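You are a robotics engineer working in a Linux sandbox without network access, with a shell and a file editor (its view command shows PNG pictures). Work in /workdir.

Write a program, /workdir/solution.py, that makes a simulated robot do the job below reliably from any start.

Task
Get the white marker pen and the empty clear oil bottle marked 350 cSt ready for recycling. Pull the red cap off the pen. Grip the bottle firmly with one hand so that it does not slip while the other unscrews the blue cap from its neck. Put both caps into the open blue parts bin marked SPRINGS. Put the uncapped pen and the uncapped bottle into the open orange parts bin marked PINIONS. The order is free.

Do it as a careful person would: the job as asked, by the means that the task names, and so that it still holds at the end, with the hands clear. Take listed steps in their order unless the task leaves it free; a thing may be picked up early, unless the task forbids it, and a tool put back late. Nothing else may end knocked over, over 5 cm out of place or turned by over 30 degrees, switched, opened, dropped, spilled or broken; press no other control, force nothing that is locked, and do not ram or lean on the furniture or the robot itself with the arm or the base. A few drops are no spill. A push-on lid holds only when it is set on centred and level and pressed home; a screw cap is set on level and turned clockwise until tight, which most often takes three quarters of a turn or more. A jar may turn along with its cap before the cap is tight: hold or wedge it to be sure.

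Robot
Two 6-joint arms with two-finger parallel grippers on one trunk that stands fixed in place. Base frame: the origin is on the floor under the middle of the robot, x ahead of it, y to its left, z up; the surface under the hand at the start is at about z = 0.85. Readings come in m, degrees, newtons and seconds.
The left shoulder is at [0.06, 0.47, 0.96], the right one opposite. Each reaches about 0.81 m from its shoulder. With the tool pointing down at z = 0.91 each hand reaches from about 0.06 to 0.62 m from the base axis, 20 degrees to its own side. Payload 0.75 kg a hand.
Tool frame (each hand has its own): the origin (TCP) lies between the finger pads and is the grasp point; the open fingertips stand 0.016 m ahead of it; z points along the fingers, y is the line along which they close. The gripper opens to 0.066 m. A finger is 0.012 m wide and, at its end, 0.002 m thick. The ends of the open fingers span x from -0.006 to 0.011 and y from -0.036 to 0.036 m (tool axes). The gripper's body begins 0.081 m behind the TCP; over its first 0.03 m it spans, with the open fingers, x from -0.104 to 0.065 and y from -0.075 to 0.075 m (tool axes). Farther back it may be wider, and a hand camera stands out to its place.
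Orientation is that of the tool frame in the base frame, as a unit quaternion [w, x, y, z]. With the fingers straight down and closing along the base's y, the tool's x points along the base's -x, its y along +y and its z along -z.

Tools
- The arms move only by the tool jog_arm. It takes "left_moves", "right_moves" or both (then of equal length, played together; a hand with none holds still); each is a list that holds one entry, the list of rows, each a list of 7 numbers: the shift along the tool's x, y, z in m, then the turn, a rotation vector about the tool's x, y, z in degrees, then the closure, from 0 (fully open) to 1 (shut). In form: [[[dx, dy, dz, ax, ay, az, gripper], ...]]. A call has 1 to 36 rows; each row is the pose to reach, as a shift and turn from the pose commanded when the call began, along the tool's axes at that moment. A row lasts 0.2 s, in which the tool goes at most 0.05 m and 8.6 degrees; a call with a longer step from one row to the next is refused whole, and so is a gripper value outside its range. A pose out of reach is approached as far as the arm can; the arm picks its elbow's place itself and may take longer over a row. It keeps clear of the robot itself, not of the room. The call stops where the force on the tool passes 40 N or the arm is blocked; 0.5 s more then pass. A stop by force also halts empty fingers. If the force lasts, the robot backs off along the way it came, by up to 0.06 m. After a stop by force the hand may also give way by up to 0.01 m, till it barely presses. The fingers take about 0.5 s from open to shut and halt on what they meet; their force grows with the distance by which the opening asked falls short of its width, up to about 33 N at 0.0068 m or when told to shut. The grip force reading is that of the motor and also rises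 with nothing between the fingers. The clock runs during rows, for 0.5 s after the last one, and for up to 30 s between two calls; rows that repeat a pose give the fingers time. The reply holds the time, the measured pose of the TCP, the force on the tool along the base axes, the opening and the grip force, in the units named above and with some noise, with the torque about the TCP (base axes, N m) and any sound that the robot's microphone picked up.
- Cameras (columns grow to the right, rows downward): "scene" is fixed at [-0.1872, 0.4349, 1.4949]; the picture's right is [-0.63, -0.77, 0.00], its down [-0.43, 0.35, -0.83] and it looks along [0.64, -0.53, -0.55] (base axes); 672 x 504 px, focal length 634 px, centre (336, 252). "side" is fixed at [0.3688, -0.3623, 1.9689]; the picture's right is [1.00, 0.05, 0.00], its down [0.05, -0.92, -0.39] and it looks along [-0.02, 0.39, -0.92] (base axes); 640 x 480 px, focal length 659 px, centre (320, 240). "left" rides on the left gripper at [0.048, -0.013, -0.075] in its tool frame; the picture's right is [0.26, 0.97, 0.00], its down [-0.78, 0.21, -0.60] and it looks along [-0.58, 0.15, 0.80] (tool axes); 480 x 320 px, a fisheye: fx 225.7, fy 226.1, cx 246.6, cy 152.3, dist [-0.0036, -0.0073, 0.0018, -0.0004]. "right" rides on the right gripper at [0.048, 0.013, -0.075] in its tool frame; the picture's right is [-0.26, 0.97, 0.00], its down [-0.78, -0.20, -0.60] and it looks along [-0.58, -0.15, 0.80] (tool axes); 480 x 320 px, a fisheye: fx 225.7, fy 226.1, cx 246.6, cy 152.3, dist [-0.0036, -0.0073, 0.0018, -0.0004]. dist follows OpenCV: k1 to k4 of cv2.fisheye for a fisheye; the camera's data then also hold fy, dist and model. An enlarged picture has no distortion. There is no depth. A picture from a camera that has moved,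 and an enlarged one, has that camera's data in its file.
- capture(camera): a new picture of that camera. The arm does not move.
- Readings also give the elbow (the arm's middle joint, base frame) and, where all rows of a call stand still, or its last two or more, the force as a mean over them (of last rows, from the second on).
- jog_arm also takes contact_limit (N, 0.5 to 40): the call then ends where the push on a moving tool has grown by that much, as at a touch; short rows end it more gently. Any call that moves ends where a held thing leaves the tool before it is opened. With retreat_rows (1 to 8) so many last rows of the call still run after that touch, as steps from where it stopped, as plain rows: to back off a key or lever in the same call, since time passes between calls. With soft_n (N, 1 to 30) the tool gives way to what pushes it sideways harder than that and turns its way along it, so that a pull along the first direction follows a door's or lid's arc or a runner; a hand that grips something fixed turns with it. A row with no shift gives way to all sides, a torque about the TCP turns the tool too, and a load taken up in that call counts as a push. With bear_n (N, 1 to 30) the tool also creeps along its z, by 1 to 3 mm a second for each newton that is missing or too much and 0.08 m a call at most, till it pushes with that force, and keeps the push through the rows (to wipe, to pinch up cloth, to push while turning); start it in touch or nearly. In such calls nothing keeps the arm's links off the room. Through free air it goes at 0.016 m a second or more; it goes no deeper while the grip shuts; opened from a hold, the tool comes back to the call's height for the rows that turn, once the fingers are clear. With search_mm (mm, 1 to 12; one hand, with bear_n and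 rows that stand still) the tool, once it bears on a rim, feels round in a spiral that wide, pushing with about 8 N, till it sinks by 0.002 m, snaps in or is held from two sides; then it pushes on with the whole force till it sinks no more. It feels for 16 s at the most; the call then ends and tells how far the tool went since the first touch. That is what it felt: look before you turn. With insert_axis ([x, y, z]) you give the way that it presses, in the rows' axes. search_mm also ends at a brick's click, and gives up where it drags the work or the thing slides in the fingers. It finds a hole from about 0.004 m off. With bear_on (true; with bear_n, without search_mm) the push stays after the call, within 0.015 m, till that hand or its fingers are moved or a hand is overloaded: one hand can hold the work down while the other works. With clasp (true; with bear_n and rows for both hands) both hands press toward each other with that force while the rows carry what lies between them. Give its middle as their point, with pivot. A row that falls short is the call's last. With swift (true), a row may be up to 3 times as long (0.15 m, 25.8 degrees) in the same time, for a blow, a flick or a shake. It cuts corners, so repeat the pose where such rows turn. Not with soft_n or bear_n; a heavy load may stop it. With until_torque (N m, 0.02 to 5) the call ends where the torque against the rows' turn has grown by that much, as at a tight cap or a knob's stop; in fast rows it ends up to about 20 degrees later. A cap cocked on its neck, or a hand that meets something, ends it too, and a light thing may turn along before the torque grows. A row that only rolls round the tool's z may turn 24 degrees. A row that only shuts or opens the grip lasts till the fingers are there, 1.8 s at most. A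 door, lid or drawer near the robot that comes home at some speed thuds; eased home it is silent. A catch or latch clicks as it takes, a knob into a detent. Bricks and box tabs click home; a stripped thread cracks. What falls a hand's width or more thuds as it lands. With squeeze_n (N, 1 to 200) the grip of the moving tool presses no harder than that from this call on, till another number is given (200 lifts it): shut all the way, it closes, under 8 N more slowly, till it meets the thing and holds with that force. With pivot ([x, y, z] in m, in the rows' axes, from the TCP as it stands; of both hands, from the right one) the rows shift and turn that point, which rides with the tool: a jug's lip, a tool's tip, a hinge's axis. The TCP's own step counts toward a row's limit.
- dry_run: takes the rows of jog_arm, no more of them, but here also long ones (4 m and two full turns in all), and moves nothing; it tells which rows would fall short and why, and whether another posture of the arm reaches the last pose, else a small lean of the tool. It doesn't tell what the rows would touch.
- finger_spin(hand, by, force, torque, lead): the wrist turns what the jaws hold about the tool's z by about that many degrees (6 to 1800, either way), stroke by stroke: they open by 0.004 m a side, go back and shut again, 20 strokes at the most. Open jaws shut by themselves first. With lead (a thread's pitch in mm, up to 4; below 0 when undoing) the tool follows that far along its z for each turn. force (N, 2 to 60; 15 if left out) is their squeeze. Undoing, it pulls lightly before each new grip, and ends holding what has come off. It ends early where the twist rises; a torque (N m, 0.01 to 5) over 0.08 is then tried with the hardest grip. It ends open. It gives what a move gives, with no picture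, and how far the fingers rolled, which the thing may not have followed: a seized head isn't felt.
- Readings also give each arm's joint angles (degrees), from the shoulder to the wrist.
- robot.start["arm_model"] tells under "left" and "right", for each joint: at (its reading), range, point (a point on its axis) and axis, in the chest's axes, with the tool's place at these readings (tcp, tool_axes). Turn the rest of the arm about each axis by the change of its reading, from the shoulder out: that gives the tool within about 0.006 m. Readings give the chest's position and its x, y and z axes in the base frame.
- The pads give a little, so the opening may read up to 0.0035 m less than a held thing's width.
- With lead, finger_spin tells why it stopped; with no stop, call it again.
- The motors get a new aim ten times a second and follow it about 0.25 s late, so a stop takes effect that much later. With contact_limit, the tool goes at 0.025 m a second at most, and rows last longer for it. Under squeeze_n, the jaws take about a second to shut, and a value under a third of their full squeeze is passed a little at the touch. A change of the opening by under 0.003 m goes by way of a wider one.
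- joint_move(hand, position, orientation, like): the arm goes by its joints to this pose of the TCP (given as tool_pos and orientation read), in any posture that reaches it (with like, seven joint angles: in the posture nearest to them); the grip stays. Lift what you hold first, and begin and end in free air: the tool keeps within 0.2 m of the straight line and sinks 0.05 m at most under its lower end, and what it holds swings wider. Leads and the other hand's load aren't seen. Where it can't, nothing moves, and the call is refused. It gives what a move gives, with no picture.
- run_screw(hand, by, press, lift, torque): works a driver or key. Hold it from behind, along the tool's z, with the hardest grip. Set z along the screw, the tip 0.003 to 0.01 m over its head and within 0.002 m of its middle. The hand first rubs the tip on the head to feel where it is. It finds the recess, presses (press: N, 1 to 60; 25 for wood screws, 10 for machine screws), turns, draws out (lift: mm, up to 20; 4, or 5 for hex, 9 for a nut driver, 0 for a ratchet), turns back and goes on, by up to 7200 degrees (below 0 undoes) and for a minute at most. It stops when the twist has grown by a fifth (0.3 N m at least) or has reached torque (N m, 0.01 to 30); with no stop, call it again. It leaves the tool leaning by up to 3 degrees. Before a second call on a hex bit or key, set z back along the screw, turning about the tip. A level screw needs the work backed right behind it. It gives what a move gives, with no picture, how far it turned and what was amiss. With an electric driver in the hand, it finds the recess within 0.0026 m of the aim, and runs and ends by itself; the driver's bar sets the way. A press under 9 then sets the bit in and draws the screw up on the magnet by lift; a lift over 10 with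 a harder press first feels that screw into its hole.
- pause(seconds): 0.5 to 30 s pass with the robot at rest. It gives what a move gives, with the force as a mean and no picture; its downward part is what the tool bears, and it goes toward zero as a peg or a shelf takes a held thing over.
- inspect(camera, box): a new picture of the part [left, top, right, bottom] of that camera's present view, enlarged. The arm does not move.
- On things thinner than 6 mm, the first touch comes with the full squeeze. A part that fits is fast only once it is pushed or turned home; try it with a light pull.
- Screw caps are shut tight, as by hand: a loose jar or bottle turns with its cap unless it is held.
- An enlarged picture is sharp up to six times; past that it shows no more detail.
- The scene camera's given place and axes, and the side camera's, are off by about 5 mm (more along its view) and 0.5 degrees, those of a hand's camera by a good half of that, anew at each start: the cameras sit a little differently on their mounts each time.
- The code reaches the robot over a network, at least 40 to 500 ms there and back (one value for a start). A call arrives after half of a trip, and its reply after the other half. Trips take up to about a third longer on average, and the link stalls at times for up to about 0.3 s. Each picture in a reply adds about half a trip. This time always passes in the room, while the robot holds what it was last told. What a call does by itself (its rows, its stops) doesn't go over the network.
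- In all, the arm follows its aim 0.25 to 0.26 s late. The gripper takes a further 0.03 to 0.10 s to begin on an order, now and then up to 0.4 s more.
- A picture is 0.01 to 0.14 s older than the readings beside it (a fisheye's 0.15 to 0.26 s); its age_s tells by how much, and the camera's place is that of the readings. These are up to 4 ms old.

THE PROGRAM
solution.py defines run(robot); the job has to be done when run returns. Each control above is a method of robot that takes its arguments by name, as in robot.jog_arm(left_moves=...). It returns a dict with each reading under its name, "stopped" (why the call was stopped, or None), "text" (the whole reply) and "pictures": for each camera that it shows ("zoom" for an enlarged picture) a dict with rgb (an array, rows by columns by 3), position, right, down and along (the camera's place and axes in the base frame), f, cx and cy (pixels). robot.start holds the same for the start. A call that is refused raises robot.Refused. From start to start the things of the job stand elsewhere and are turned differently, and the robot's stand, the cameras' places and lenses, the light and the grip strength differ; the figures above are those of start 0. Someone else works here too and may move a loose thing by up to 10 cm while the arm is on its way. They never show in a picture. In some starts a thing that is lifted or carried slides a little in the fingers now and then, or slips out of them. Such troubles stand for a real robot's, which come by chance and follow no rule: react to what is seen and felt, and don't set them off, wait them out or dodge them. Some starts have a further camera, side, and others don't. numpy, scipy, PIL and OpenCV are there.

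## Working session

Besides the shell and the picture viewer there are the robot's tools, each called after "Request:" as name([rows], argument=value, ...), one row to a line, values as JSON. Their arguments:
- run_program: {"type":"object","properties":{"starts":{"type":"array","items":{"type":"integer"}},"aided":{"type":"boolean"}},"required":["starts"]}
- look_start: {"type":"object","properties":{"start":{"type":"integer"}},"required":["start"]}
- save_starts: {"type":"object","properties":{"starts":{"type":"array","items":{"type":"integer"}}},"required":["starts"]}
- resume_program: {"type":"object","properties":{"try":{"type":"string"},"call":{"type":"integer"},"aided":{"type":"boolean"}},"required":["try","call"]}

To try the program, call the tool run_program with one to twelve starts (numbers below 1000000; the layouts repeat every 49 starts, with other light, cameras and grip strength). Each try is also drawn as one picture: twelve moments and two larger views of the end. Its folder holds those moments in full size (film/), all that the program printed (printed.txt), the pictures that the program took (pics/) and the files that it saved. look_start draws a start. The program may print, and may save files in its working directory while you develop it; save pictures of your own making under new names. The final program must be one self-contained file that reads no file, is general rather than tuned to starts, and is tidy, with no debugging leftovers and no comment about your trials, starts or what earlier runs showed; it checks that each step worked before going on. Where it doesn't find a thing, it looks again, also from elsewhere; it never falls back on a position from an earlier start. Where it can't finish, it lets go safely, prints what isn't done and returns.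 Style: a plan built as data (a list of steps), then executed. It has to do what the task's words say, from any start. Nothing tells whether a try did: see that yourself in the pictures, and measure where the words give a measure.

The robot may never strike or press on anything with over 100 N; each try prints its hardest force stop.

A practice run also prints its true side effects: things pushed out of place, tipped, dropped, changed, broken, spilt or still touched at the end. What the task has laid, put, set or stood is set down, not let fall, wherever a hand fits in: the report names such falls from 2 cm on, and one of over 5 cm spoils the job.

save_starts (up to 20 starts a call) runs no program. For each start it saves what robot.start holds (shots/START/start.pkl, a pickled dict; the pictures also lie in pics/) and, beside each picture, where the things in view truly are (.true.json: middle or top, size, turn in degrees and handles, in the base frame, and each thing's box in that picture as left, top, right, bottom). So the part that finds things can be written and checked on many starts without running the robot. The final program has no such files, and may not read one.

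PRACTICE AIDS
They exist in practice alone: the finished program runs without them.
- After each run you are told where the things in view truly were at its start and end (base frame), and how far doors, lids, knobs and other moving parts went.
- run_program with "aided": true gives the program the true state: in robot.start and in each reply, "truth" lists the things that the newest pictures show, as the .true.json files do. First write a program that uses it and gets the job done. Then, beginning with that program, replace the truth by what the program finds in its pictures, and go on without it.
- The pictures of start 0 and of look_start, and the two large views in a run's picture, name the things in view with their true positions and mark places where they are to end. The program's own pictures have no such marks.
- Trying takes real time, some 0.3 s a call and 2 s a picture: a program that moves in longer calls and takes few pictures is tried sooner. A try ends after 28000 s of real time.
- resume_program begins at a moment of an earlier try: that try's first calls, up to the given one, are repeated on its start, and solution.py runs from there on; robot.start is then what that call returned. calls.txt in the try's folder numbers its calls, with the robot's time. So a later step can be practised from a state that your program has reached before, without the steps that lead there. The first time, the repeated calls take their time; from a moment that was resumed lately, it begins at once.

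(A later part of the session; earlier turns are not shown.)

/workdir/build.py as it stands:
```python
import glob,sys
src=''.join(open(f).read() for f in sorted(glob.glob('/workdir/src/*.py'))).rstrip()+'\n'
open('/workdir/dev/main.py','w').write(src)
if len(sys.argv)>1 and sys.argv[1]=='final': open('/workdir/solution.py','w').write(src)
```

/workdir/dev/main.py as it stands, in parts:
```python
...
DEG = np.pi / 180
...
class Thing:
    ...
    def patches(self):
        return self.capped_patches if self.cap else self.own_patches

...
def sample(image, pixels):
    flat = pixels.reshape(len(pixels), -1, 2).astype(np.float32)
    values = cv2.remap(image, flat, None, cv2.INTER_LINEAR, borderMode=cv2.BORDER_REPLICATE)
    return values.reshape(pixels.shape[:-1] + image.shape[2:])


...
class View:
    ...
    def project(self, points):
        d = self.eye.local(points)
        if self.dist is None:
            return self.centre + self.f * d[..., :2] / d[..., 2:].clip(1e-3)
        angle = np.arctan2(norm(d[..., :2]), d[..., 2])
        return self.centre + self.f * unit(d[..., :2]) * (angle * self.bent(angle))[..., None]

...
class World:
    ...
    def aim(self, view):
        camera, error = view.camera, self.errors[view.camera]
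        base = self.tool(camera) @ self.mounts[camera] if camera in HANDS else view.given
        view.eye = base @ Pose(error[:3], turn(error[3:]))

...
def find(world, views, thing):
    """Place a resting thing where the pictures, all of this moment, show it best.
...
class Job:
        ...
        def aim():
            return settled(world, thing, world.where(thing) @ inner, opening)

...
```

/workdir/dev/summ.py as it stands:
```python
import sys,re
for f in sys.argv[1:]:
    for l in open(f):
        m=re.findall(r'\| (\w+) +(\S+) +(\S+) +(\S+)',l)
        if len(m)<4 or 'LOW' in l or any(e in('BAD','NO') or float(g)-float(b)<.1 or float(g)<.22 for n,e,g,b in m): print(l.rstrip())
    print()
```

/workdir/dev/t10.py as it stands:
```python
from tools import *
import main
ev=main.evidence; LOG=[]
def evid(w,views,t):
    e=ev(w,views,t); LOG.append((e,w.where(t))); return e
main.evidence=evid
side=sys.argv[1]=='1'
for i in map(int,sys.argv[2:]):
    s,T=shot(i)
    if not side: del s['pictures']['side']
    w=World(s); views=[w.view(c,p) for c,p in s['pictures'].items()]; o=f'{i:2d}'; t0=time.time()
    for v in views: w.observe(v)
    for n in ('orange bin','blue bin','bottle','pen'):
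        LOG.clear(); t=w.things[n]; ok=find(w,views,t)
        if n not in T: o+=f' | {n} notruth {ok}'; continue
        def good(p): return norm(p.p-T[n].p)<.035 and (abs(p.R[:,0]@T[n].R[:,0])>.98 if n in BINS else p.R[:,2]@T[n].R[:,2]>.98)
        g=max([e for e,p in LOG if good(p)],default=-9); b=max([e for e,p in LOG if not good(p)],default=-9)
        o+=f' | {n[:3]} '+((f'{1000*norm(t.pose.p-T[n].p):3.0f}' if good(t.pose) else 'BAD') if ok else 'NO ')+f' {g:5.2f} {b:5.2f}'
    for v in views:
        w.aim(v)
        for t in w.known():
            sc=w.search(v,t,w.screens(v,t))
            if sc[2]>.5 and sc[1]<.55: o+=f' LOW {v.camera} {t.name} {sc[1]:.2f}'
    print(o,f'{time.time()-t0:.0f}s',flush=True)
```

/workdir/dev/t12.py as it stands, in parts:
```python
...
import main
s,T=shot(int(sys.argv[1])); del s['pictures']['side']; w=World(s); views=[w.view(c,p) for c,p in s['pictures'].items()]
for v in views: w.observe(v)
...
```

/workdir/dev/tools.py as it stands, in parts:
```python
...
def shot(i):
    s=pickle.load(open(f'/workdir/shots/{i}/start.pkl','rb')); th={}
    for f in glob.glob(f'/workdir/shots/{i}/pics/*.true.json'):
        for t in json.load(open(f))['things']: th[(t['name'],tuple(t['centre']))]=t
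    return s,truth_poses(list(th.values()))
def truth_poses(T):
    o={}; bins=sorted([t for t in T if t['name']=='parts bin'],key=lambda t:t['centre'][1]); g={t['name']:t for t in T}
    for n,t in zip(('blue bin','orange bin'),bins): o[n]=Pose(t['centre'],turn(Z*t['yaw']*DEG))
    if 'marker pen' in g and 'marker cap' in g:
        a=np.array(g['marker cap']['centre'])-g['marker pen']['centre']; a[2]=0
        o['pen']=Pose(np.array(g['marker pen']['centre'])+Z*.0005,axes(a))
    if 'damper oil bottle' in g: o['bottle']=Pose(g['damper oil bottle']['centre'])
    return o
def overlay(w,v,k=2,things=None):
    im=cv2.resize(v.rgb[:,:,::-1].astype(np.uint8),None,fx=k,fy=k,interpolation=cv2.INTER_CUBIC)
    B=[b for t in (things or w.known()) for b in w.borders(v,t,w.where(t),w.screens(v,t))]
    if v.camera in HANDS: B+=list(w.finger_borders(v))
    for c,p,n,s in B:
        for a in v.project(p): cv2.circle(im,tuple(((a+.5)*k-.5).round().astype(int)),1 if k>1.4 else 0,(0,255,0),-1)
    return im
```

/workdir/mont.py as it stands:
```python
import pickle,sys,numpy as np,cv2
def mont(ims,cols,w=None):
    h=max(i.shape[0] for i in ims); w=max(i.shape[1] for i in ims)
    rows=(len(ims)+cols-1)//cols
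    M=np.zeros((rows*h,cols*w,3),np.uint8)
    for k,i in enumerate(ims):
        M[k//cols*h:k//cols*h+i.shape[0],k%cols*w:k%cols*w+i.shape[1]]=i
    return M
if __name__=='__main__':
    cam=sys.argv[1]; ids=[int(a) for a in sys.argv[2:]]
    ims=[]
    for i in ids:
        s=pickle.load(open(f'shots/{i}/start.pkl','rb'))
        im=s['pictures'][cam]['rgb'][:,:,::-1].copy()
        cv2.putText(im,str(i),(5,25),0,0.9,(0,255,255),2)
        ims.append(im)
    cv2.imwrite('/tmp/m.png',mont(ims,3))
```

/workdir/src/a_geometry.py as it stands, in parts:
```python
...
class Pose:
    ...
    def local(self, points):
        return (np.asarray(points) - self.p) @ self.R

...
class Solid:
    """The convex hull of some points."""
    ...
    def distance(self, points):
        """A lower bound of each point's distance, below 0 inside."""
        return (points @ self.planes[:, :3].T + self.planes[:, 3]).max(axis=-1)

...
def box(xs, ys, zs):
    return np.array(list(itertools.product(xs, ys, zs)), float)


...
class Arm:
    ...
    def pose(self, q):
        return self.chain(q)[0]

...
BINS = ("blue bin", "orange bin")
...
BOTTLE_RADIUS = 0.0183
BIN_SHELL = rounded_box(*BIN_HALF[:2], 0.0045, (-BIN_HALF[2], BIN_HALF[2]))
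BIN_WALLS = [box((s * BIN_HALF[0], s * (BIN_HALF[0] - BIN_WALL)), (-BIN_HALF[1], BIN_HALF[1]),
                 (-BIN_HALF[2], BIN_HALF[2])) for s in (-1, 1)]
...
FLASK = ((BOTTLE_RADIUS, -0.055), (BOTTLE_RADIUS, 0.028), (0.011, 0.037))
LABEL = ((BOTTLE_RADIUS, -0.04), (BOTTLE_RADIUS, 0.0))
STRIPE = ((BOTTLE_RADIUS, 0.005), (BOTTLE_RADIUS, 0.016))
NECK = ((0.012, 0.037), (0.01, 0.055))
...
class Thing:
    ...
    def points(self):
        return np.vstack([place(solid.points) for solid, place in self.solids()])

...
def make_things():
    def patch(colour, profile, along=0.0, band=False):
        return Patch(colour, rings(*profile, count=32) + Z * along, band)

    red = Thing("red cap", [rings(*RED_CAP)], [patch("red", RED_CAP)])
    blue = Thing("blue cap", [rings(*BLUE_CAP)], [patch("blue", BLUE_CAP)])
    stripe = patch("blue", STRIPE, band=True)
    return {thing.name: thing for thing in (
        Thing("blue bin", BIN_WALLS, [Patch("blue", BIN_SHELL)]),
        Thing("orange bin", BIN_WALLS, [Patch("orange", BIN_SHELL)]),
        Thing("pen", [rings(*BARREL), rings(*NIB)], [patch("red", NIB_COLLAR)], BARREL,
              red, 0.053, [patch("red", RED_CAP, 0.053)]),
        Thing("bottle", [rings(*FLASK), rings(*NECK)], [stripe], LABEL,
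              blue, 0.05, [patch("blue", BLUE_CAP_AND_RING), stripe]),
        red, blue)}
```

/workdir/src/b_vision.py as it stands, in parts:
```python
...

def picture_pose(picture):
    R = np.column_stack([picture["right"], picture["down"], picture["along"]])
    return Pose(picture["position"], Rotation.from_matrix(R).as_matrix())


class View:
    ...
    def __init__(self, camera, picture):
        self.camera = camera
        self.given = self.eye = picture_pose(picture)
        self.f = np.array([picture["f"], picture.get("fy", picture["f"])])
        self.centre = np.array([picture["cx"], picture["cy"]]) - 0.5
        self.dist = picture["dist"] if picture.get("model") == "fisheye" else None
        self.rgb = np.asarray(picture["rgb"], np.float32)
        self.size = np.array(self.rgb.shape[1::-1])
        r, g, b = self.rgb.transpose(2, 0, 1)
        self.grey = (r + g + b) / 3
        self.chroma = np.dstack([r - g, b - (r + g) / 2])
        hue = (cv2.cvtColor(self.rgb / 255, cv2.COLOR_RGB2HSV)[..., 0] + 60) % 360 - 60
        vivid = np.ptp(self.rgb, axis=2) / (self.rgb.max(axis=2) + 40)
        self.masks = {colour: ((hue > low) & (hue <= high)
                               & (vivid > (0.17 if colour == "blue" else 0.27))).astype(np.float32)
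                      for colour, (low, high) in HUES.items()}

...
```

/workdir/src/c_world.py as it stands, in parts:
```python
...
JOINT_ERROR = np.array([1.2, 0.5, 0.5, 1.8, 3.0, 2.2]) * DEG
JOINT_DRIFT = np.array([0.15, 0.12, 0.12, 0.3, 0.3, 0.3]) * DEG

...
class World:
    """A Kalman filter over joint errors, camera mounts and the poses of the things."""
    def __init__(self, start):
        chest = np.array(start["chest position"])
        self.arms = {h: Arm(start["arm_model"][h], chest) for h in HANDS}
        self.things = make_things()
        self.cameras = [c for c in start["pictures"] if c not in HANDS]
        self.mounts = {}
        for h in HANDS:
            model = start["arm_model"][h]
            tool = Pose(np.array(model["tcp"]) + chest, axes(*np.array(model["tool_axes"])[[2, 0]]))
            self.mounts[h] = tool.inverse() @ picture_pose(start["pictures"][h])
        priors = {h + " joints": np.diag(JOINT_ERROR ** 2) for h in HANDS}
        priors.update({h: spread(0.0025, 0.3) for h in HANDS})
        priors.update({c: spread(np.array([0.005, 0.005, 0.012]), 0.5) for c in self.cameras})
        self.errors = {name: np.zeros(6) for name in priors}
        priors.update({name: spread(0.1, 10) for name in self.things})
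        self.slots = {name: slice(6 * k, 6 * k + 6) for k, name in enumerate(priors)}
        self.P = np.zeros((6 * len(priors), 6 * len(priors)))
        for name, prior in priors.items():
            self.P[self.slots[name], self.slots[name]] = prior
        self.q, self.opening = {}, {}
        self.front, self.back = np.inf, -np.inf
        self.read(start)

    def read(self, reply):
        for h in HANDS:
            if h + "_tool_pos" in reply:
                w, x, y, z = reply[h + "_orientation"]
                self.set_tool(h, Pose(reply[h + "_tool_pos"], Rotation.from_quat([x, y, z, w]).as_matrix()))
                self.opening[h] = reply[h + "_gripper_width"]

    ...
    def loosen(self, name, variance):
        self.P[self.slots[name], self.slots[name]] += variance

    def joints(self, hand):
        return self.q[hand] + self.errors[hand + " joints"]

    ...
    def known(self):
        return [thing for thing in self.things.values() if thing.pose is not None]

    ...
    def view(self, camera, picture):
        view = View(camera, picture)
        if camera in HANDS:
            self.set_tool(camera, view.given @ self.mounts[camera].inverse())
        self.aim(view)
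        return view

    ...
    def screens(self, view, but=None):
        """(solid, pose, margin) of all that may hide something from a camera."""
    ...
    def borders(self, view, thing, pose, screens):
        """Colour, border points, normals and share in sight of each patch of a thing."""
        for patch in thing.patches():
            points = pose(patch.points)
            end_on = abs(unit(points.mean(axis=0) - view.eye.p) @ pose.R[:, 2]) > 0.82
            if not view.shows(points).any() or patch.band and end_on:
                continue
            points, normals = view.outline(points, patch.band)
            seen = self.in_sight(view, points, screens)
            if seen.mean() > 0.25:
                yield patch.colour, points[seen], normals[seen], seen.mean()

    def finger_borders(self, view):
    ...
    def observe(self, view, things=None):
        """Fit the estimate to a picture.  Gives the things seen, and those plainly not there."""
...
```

View /tmp/m.png

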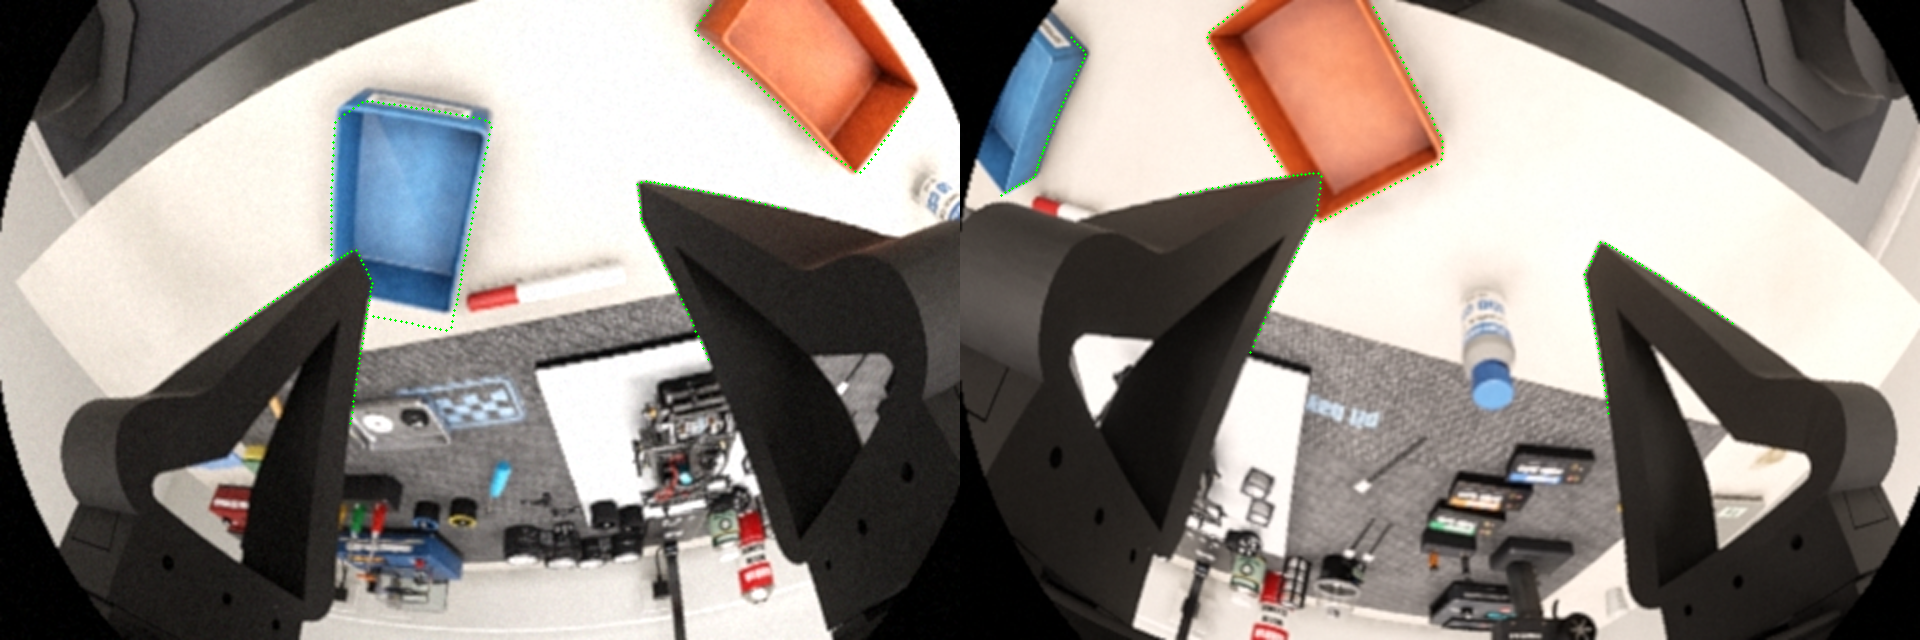

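```bash
cd /workdir && python3 - <<'EOF'
p='src/a_geometry.py'; s=open(p).read()
s=s.replace('''BIN_WALLS = [box(''','''BIN_LABELS = Solid(box((-0.038, 0.038), (-0.08, 0.08), (-0.03, 0.0)))
BIN_WALLS = [box(''',1)
s=s.replace("LABEL = ((BOTTLE_RADIUS, -0.04), (BOTTLE_RADIUS, 0.0))\n","").replace("[stripe], LABEL,","[stripe], None,")
open(p,'w').write(s)
p='src/c_world.py'; s=open(p).read()
s=s.replace('''            if seen.mean() > 0.25:
                yield patch.colour, points[seen], normals[seen], seen.mean()
''','''            share = seen.mean()
            if thing.name in BINS:
                seen &= BIN_LABELS.distance(pose.local(points)) > 0
            if seen.mean() > 0.25:
                yield patch.colour, points[seen], normals[seen], share
''')
s=s.replace('''        self.errors = {name: np.zeros(6) for name in priors}
''','''        self.priors, self.errors = dict(priors), {name: np.zeros(6) for name in priors}
''')
s=s.replace('''    def joints(self, hand):''','''    def doubt(self, share):
        """Trust what is known of the joints and cameras less, by a share of the first doubt."""
        for name, prior in self.priors.items():
            self.loosen(name, share * prior)

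    def joints(self, hand):''')
s=s.replace("JOINT_DRIFT = np.array([0.15, 0.12, 0.12, 0.3, 0.3, 0.3])","JOINT_DRIFT = np.array([0.2, 0.2, 0.2, 0.4, 0.4, 0.4])")
open(p,'w').write(s)
EOF
python3 build.py; cd dev; export OMP_NUM_THREADS=1 OPENBLAS_NUM_THREADS=1; python3 t10.py 1 $(seq 0 48) > /tmp/a.txt 2>&1 & python3 t10.py 0 $(seq 0 48) > /tmp/b.txt 2>&1; wait; python3 summ.py /tmp/a.txt /tmp/b.txt
```

```text
 1 | ora   3  0.44  0.13 | blu   9  0.45 -9.00 | bot   7  0.38 -9.00 | pen   7  0.33  0.16 LOW scene pen 0.53 11s
20 | ora  16  0.42 -9.00 | blu  14  0.43  0.10 | bot  10  0.38  0.23 | pen  11  0.37  0.30 8s
24 | ora   5  0.45  0.16 | blu   7  0.46 -0.01 | bot   5  0.24 -0.14 | pen   7  0.48  0.40 6s
31 | ora   6  0.47  0.10 | blu   3  0.47  0.07 | bot  10  0.36 -0.15 | pen   6  0.32  0.12 LOW right pen 0.48 9s
43 | ora  18  0.44  0.11 | blu  11  0.44  0.02 | bot  16  0.27 -0.07 | pen   9  0.38  0.29 9s
48 | ora  11  0.46  0.40 | blu   4  0.46  0.04 | bot   4  0.33 -0.07 | pen   9  0.47  0.26 7s

 0 | ora   5  0.41  0.13 | blu   5  0.40  0.12 | bot   4  0.21 -0.04 | pen   9  0.29  0.11 5s
 1 | ora  15  0.40  0.12 | blu  12  0.41  0.07 | bot  12  0.34 -9.00 | pen   9  0.23  0.07 LOW scene pen 0.53 6s
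 6 | ora   9  0.38  0.09 | blu   7  0.38 -9.00 | bot   5  0.26 -9.00 | pen   7  0.31  0.22 5s
17 | ora  15  0.43 -9.00 | blu   7  0.45  0.41 | bot   9  0.34  0.05 | pen  12  0.46  0.28 6s
20 | ora  13  0.38 -9.00 | blu  17  0.38  0.11 | bot  27  0.33  0.22 | pen  19  0.36  0.28 7s
21 | ora   9  0.45  0.45 | blu  13  0.44 -9.00 | bot   5  0.34  0.21 | pen  10  0.46  0.24 8s
22 | ora   5  0.31 -9.00 | blu   7  0.34  0.11 | bot   4  0.41  0.06 | pen  12  0.39  0.34 5s
23 | ora  10  0.37  0.12 | blu   7  0.43  0.09 | bot   6  0.27 -0.06 | pen   5  0.41  0.24 LOW scene bottle 0.55 7s
24 | ora   4  0.42  0.16 | blu   7  0.44 -9.00 | bot   6  0.15 -0.15 | pen   7  0.47  0.38 7s
31 | ora   8  0.44  0.07 | blu  10  0.45 -9.00 | bot   5  0.31 -0.15 | pen   3  0.26  0.06 LOW right pen 0.50 6s
39 | ora  14  0.38  0.19 | blu  12  0.45 -9.00 | bot  10  0.33 -9.00 | pen  10  0.44  0.35 6s
43 | ora  21  0.39  0.11 | blu  13  0.40  0.07 | bot  20  0.31  0.12 | pen  12  0.26  0.22 6s
48 | ora   2  0.44  0.42 | blu   7  0.45  0.06 | bot   2  0.30  0.12 | pen  13  0.41  0.22 7s
```

```bash
cd /workdir/dev; cat > t11.py <<'EOF'
from tools import *
ims=[]
for a in sys.argv[1:]:
    i,cam,n=a.split(':'); s,T=shot(int(i)); w=World(s); views=[w.view(c,p) for c,p in s['pictures'].items()]
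    for v in views: w.observe(v)
    for k in ('orange bin','blue bin','bottle','pen'): find(w,views,w.things[k])
    v=[v for v in views if v.camera==cam][0]; w.aim(v); t=w.things[n]; k=4
    c=v.project(t.pose(Z*.03)); col=t.patches()[0].colour
    im=overlay(w,v,k,[t]); m=cv2.resize(v.masks[col],None,fx=k,fy=k,interpolation=0)
    raw=cv2.resize(v.rgb[:,:,::-1].astype(np.uint8),None,fx=k,fy=k,interpolation=cv2.INTER_CUBIC)
    im[m>0]=im[m>0]//2+np.array([120,0,120],np.uint8)
    for b in (raw,im): ims.append(cv2.getRectSubPix(b,(360,360),tuple(map(float,c*k))))
    px=sample(v.rgb,v.project(t.pose(np.outer(np.linspace(.046,.06,5),Z))))
    print(a,px.round(),cv2.cvtColor(px[None]/255,cv2.COLOR_RGB2HSV)[0,:,0])
cv2.imwrite('/tmp/m.png',mont(ims,4))
EOF
python3 t11.py 1:scene:pen 31:right:pen 24:left:bottle 20:scene:pen
```

```text
1:scene:pen [[252. 165. 153.]
 [251. 160. 149.]
 [251. 159. 147.]
 [249. 154. 141.]
 [250. 153. 141.]] [7.1 6.7 6.9 7.1 6.6]
31:right:pen [[235. 100.  84.]
 [232.  97.  81.]
 [232.  95.  80.]
 [234.  94.  81.]
 [230.  90.  76.]] [6.2 6.3 5.9 5.1 5.4]
24:left:bottle [[148. 191. 237.]
 [140. 191. 239.]
 [135. 189. 238.]
 [135. 190. 240.]
 [137. 192. 240.]] [211.4 209.  208.5 208.6 207.9]
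20:scene:pen [[255. 138. 132.]
 [255. 143. 137.]
 [255. 143. 137.]
 [255. 139. 135.]
 [255. 141. 136.]] [3.  3.1 3.  1.8 2.5]
```

View /tmp/m.png

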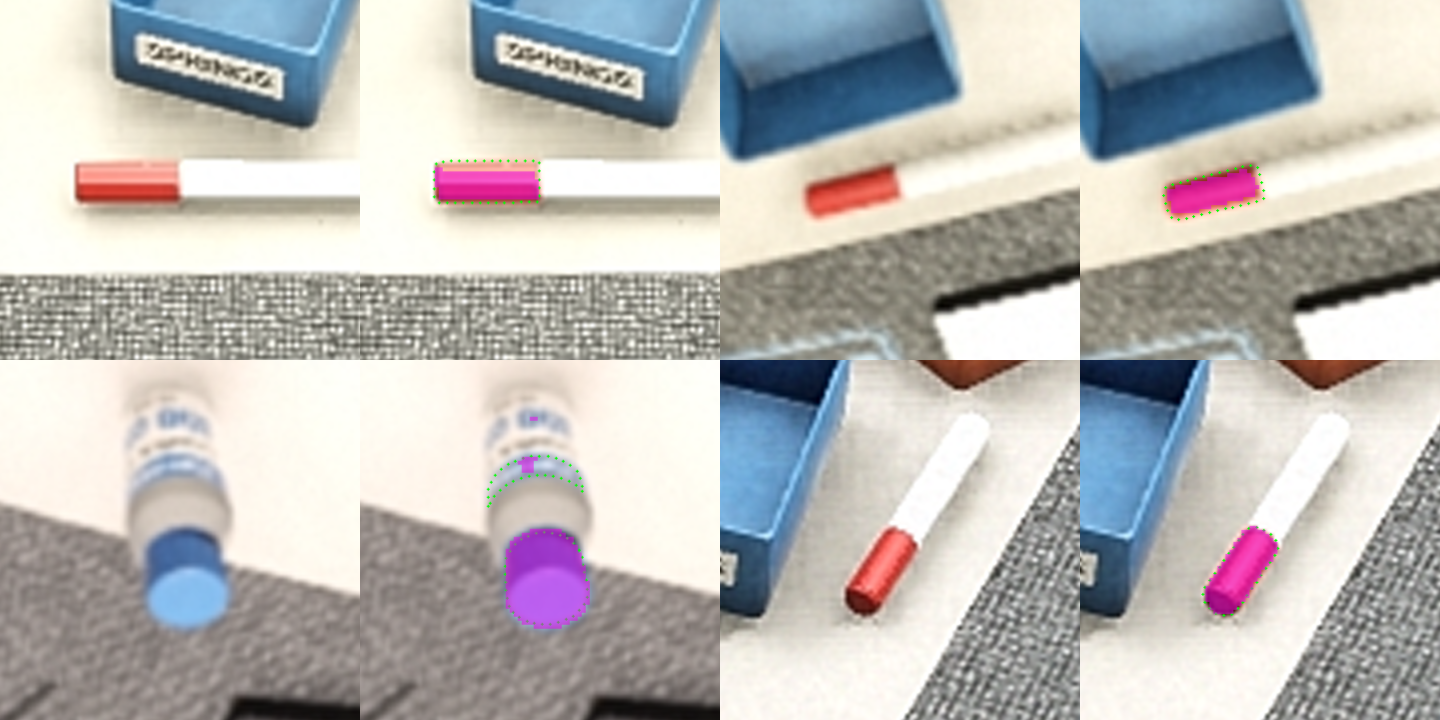

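```bash
cd /workdir && python3 - <<'EOF'
p='src/b_vision.py'; s=open(p).read()
s=s.replace('''def picture_pose(''','''def balanced(rgb):
    """A picture without its colour cast, judged by the nearly grey pixels."""
    rgb = np.asarray(rgb, np.float32)
    pixels = rgb[::3, ::3].reshape(-1, 3)
    top = pixels.max(axis=1)
    grey = pixels[(top > 70) & (top < 250) & (np.ptp(pixels, axis=1) < 0.22 * top)]
    return rgb / np.median(grey / grey.mean(axis=1, keepdims=True), axis=0) if len(grey) > 200 else rgb


def picture_pose(''')
s=s.replace('self.rgb = np.asarray(picture["rgb"], np.float32)','self.rgb = balanced(picture["rgb"])')
open(p,'w').write(s)
p='dev/tools.py'; s=open(p).read()
s=s.replace("v.rgb[:,:,::-1].astype","v.rgb[:,:,::-1].clip(0,255).astype")
open(p,'w').write(s)
EOF
python3 build.py; cd dev; cat > t14.py <<'EOF'
from tools import *
out=[]
for i in map(int,sys.argv[2:]):
    s,T=shot(i); w=World(s); views=[w.view(c,p) for c,p in s['pictures'].items()]
    for v in views: w.observe(v)
    for k in ('orange bin','blue bin','bottle','pen'): find(w,views,w.things[k])
    for v in views:
        w.aim(v); hsv=cv2.cvtColor(v.rgb/255,cv2.COLOR_RGB2HSV); hue=(hsv[...,0]+60)%360-60; viv=np.ptp(v.rgb,axis=2)/(v.rgb.max(axis=2)+40)
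        for t in w.known():
            for k,(c,p,n,sh) in enumerate(w.borders(v,t,t.pose,w.screens(v,t))):
                if sh<.6: continue
                for name,g in (('in',-1.3),('out',3)):
                    px=(v.project(p)+g*n).round().astype(int).clip(0,v.size-1); out.append((i,v.camera,t.name+str(k),name,hue[px[:,1],px[:,0]],viv[px[:,1],px[:,0]]))
pickle.dump(out,open(sys.argv[1],'wb'))
EOF
export OMP_NUM_THREADS=1 OPENBLAS_NUM_THREADS=1; python3 t14.py /tmp/c1.pkl $(seq 0 24) & python3 t14.py /tmp/c2.pkl $(seq 25 48); wait
python3 - <<'EOF'
import pickle,numpy as np
np.set_printoptions(precision=2,suppress=True,linewidth=170)
o=pickle.load(open('/tmp/c1.pkl','rb'))+pickle.load(open('/tmp/c2.pkl','rb'))
for n in sorted({e[2] for e in o}):
    E=[e for e in o if e[2]==n and e[3]=='in']
    print(n,len(E))
    for lab,k in (('hue',4),('viv',5)):
        for q in (15,50,85): print('  ',lab,q,np.percentile([np.percentile(e[k],q) for e in E],[0,3,10,50,90,97,100]))
    E=[e for e in o if e[2]==n and e[3]=='out']
    for lab,(a,b) in (('red',(-18,10)),('or',(8,30)),('blue',(188,235))): print('   out',lab,[round(np.mean([((e[4]>a)&(e[4]<b)&(e[5]>t)).mean() for e in E]),3) for t in (.08,.11,.14,.17,.22,.27)])
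EOF
```

```text
blue bin0 142
   hue 15 [207.18 207.44 207.95 209.26 210.59 211.05 211.67]
   hue 50 [208.61 208.88 209.28 210.64 212.26 212.65 213.33]
   hue 85 [209.69 209.86 210.81 212.38 214.67 216.02 216.73]
   viv 15 [0.07 0.14 0.18 0.25 0.33 0.36 0.4 ]
   viv 50 [0.2  0.25 0.27 0.32 0.4  0.43 0.46]
   viv 85 [0.31 0.35 0.36 0.41 0.49 0.52 0.6 ]
   out red [np.float64(0.004), np.float64(0.004), np.float64(0.004), np.float64(0.004), np.float64(0.004), np.float64(0.003)]
   out or [np.float64(0.002), np.float64(0.001), np.float64(0.001), np.float64(0.001), np.float64(0.001), np.float64(0.001)]
   out blue [np.float64(0.004), np.float64(0.001), np.float64(0.001), np.float64(0.001), np.float64(0.001), np.float64(0.0)]
bottle0 149
   hue 15 [195.39 205.83 206.87 209.76 212.57 214.45 216.39]
   hue 50 [209.8  210.34 211.19 213.72 216.16 217.04 218.86]
   hue 85 [210.76 213.52 215.55 218.02 220.14 221.63 226.98]
   viv 15 [0.11 0.22 0.28 0.36 0.44 0.47 0.48]
   viv 50 [0.23 0.27 0.33 0.41 0.51 0.53 0.56]
   viv 85 [0.25 0.34 0.38 0.46 0.56 0.58 0.59]
   out red [np.float64(0.0), np.float64(0.0), np.float64(0.0), np.float64(0.0), np.float64(0.0), np.float64(0.0)]
   out or [np.float64(0.02), np.float64(0.019), np.float64(0.019), np.float64(0.018), np.float64(0.018), np.float64(0.018)]
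   out blue [np.float64(0.022), np.float64(0.01), np.float64(0.006), np.float64(0.005), np.float64(0.003), np.float64(0.002)]
bottle1 73
   hue 15 [210.48 212.05 213.06 214.7  216.7  217.21 218.57]
   hue 50 [214.35 214.51 215.2  216.4  218.38 218.62 220.44]
   hue 85 [215.75 216.49 217.41 219.45 221.95 224.51 227.09]
   viv 15 [0.03 0.04 0.08 0.13 0.23 0.28 0.35]
   viv 50 [0.15 0.17 0.2  0.37 0.47 0.5  0.56]
   viv 85 [0.2  0.23 0.29 0.46 0.62 0.66 0.66]
   out red [np.float64(0.0), np.float64(0.0), np.float64(0.0), np.float64(0.0), np.float64(0.0), np.float64(0.0)]
   out or [np.float64(0.008), np.float64(0.003), np.float64(0.003), np.float64(0.002), np.float64(0.002), np.float64(0.002)]
   out blue [np.float64(0.003), np.float64(0.0), np.float64(0.0), np.float64(0.0), np.float64(0.0), np.float64(0.0)]
orange bin0 140
   hue 15 [11.55 12.6  13.26 15.01 16.43 17.43 18.15]
   hue 50 [13.58 14.01 14.8  16.26 18.1  19.04 19.44]
   hue 85 [14.86 15.42 16.15 17.59 19.35 20.04 22.03]
   viv 15 [0.24 0.27 0.29 0.36 0.43 0.46 0.5 ]
   viv 50 [0.31 0.34 0.37 0.45 0.51 0.54 0.63]
   viv 85 [0.4  0.44 0.46 0.54 0.64 0.68 0.76]
   out red [np.float64(0.001), np.float64(0.001), np.float64(0.0), np.float64(0.0), np.float64(0.0), np.float64(0.0)]
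   out or [np.float64(0.02), np.float64(0.003), np.float64(0.002), np.float64(0.001), np.float64(0.001), np.float64(0.0)]
   out blue [np.float64(0.007), np.float64(0.004), np.float64(0.003), np.float64(0.002), np.float64(0.001), np.float64(0.001)]
pen0 155
   hue 15 [-6.24 -1.07 -0.14  1.3   2.49  3.    3.78]
   hue 50 [-0.12  0.55  1.03  2.33  3.41  4.08  4.66]
   hue 85 [  0.58   1.27   1.87   3.58   5.4  208.38 222.09]
   viv 15 [0.02 0.04 0.07 0.39 0.52 0.56 0.57]
   viv 50 [0.32 0.4  0.43 0.52 0.6  0.61 0.62]
   viv 85 [0.45 0.48 0.53 0.6  0.64 0.64 0.65]
   out red [np.float64(0.0), np.float64(0.0), np.float64(0.0), np.float64(0.0), np.float64(0.0), np.float64(0.0)]
   out or [np.float64(0.005), np.float64(0.001), np.float64(0.0), np.float64(0.0), np.float64(0.0), np.float64(0.0)]
   out blue [np.float64(0.011), np.float64(0.007), np.float64(0.007), np.float64(0.006), np.float64(0.006), np.float64(0.005)]
```

```bash
cd /workdir && python3 - <<'EOF'
import pickle
log,lag=pickle.load(open('runs/011_start0/log.pkl','rb'))
r=log[22][2]; print(r.keys()); print(r.get('heard')); print(r['text'][-300:])
import sys; sys.path.insert(0,'dev')
from tools import *
s,T=shot(0); w=World(s); a=w.arms['left']; print(a.upper,a.fore,a.hand,a.bend/DEG,a.sign,w.arms['right'].sign,a.low/DEG,a.high/DEG)
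EOF
```

```text
dict_keys(['stopped', 'text', 'clock', 'left_tool_pos', 'left_orientation', 'left_ft_force', 'left_ft_torque', 'left_gripper_width', 'left_grasp_force', 'left_joint angles', 'left_elbow', 'right_tool_pos', 'right_orientation', 'right_ft_force', 'right_ft_torque', 'right_gripper_width', 'right_grasp_force', 'right_joint angles', 'right_elbow', "left joints allow a turn about the tool's z of", "right joints allow a turn about the tool's z of", 'chest position', 'chest axes', 'heard', 'truth'])
pop
6.3, 34.9, 76.9, 133.9]
right_elbow: [0.2039, -0.384, 1.216]
left joints allow a turn about the tool's z of: [260.0, -80.0]
right joints allow a turn about the tool's z of: [40.0, -300.0]
chest position: [0.0003, 0.0, 0.9601]
chest axes: [[1.0, 0.0, 0.0], [0.0, 1.0, 0.0], [0.0, 0.0, 1.0]]
heard: pop
0.30585318373363385 0.2999772658052607 0.19970923864458548 11.234915447365951 -1.0 1.0 [-175. -104.    2. -175. -105. -175.] [175.  70. 178. 175. 126. 175.]
```

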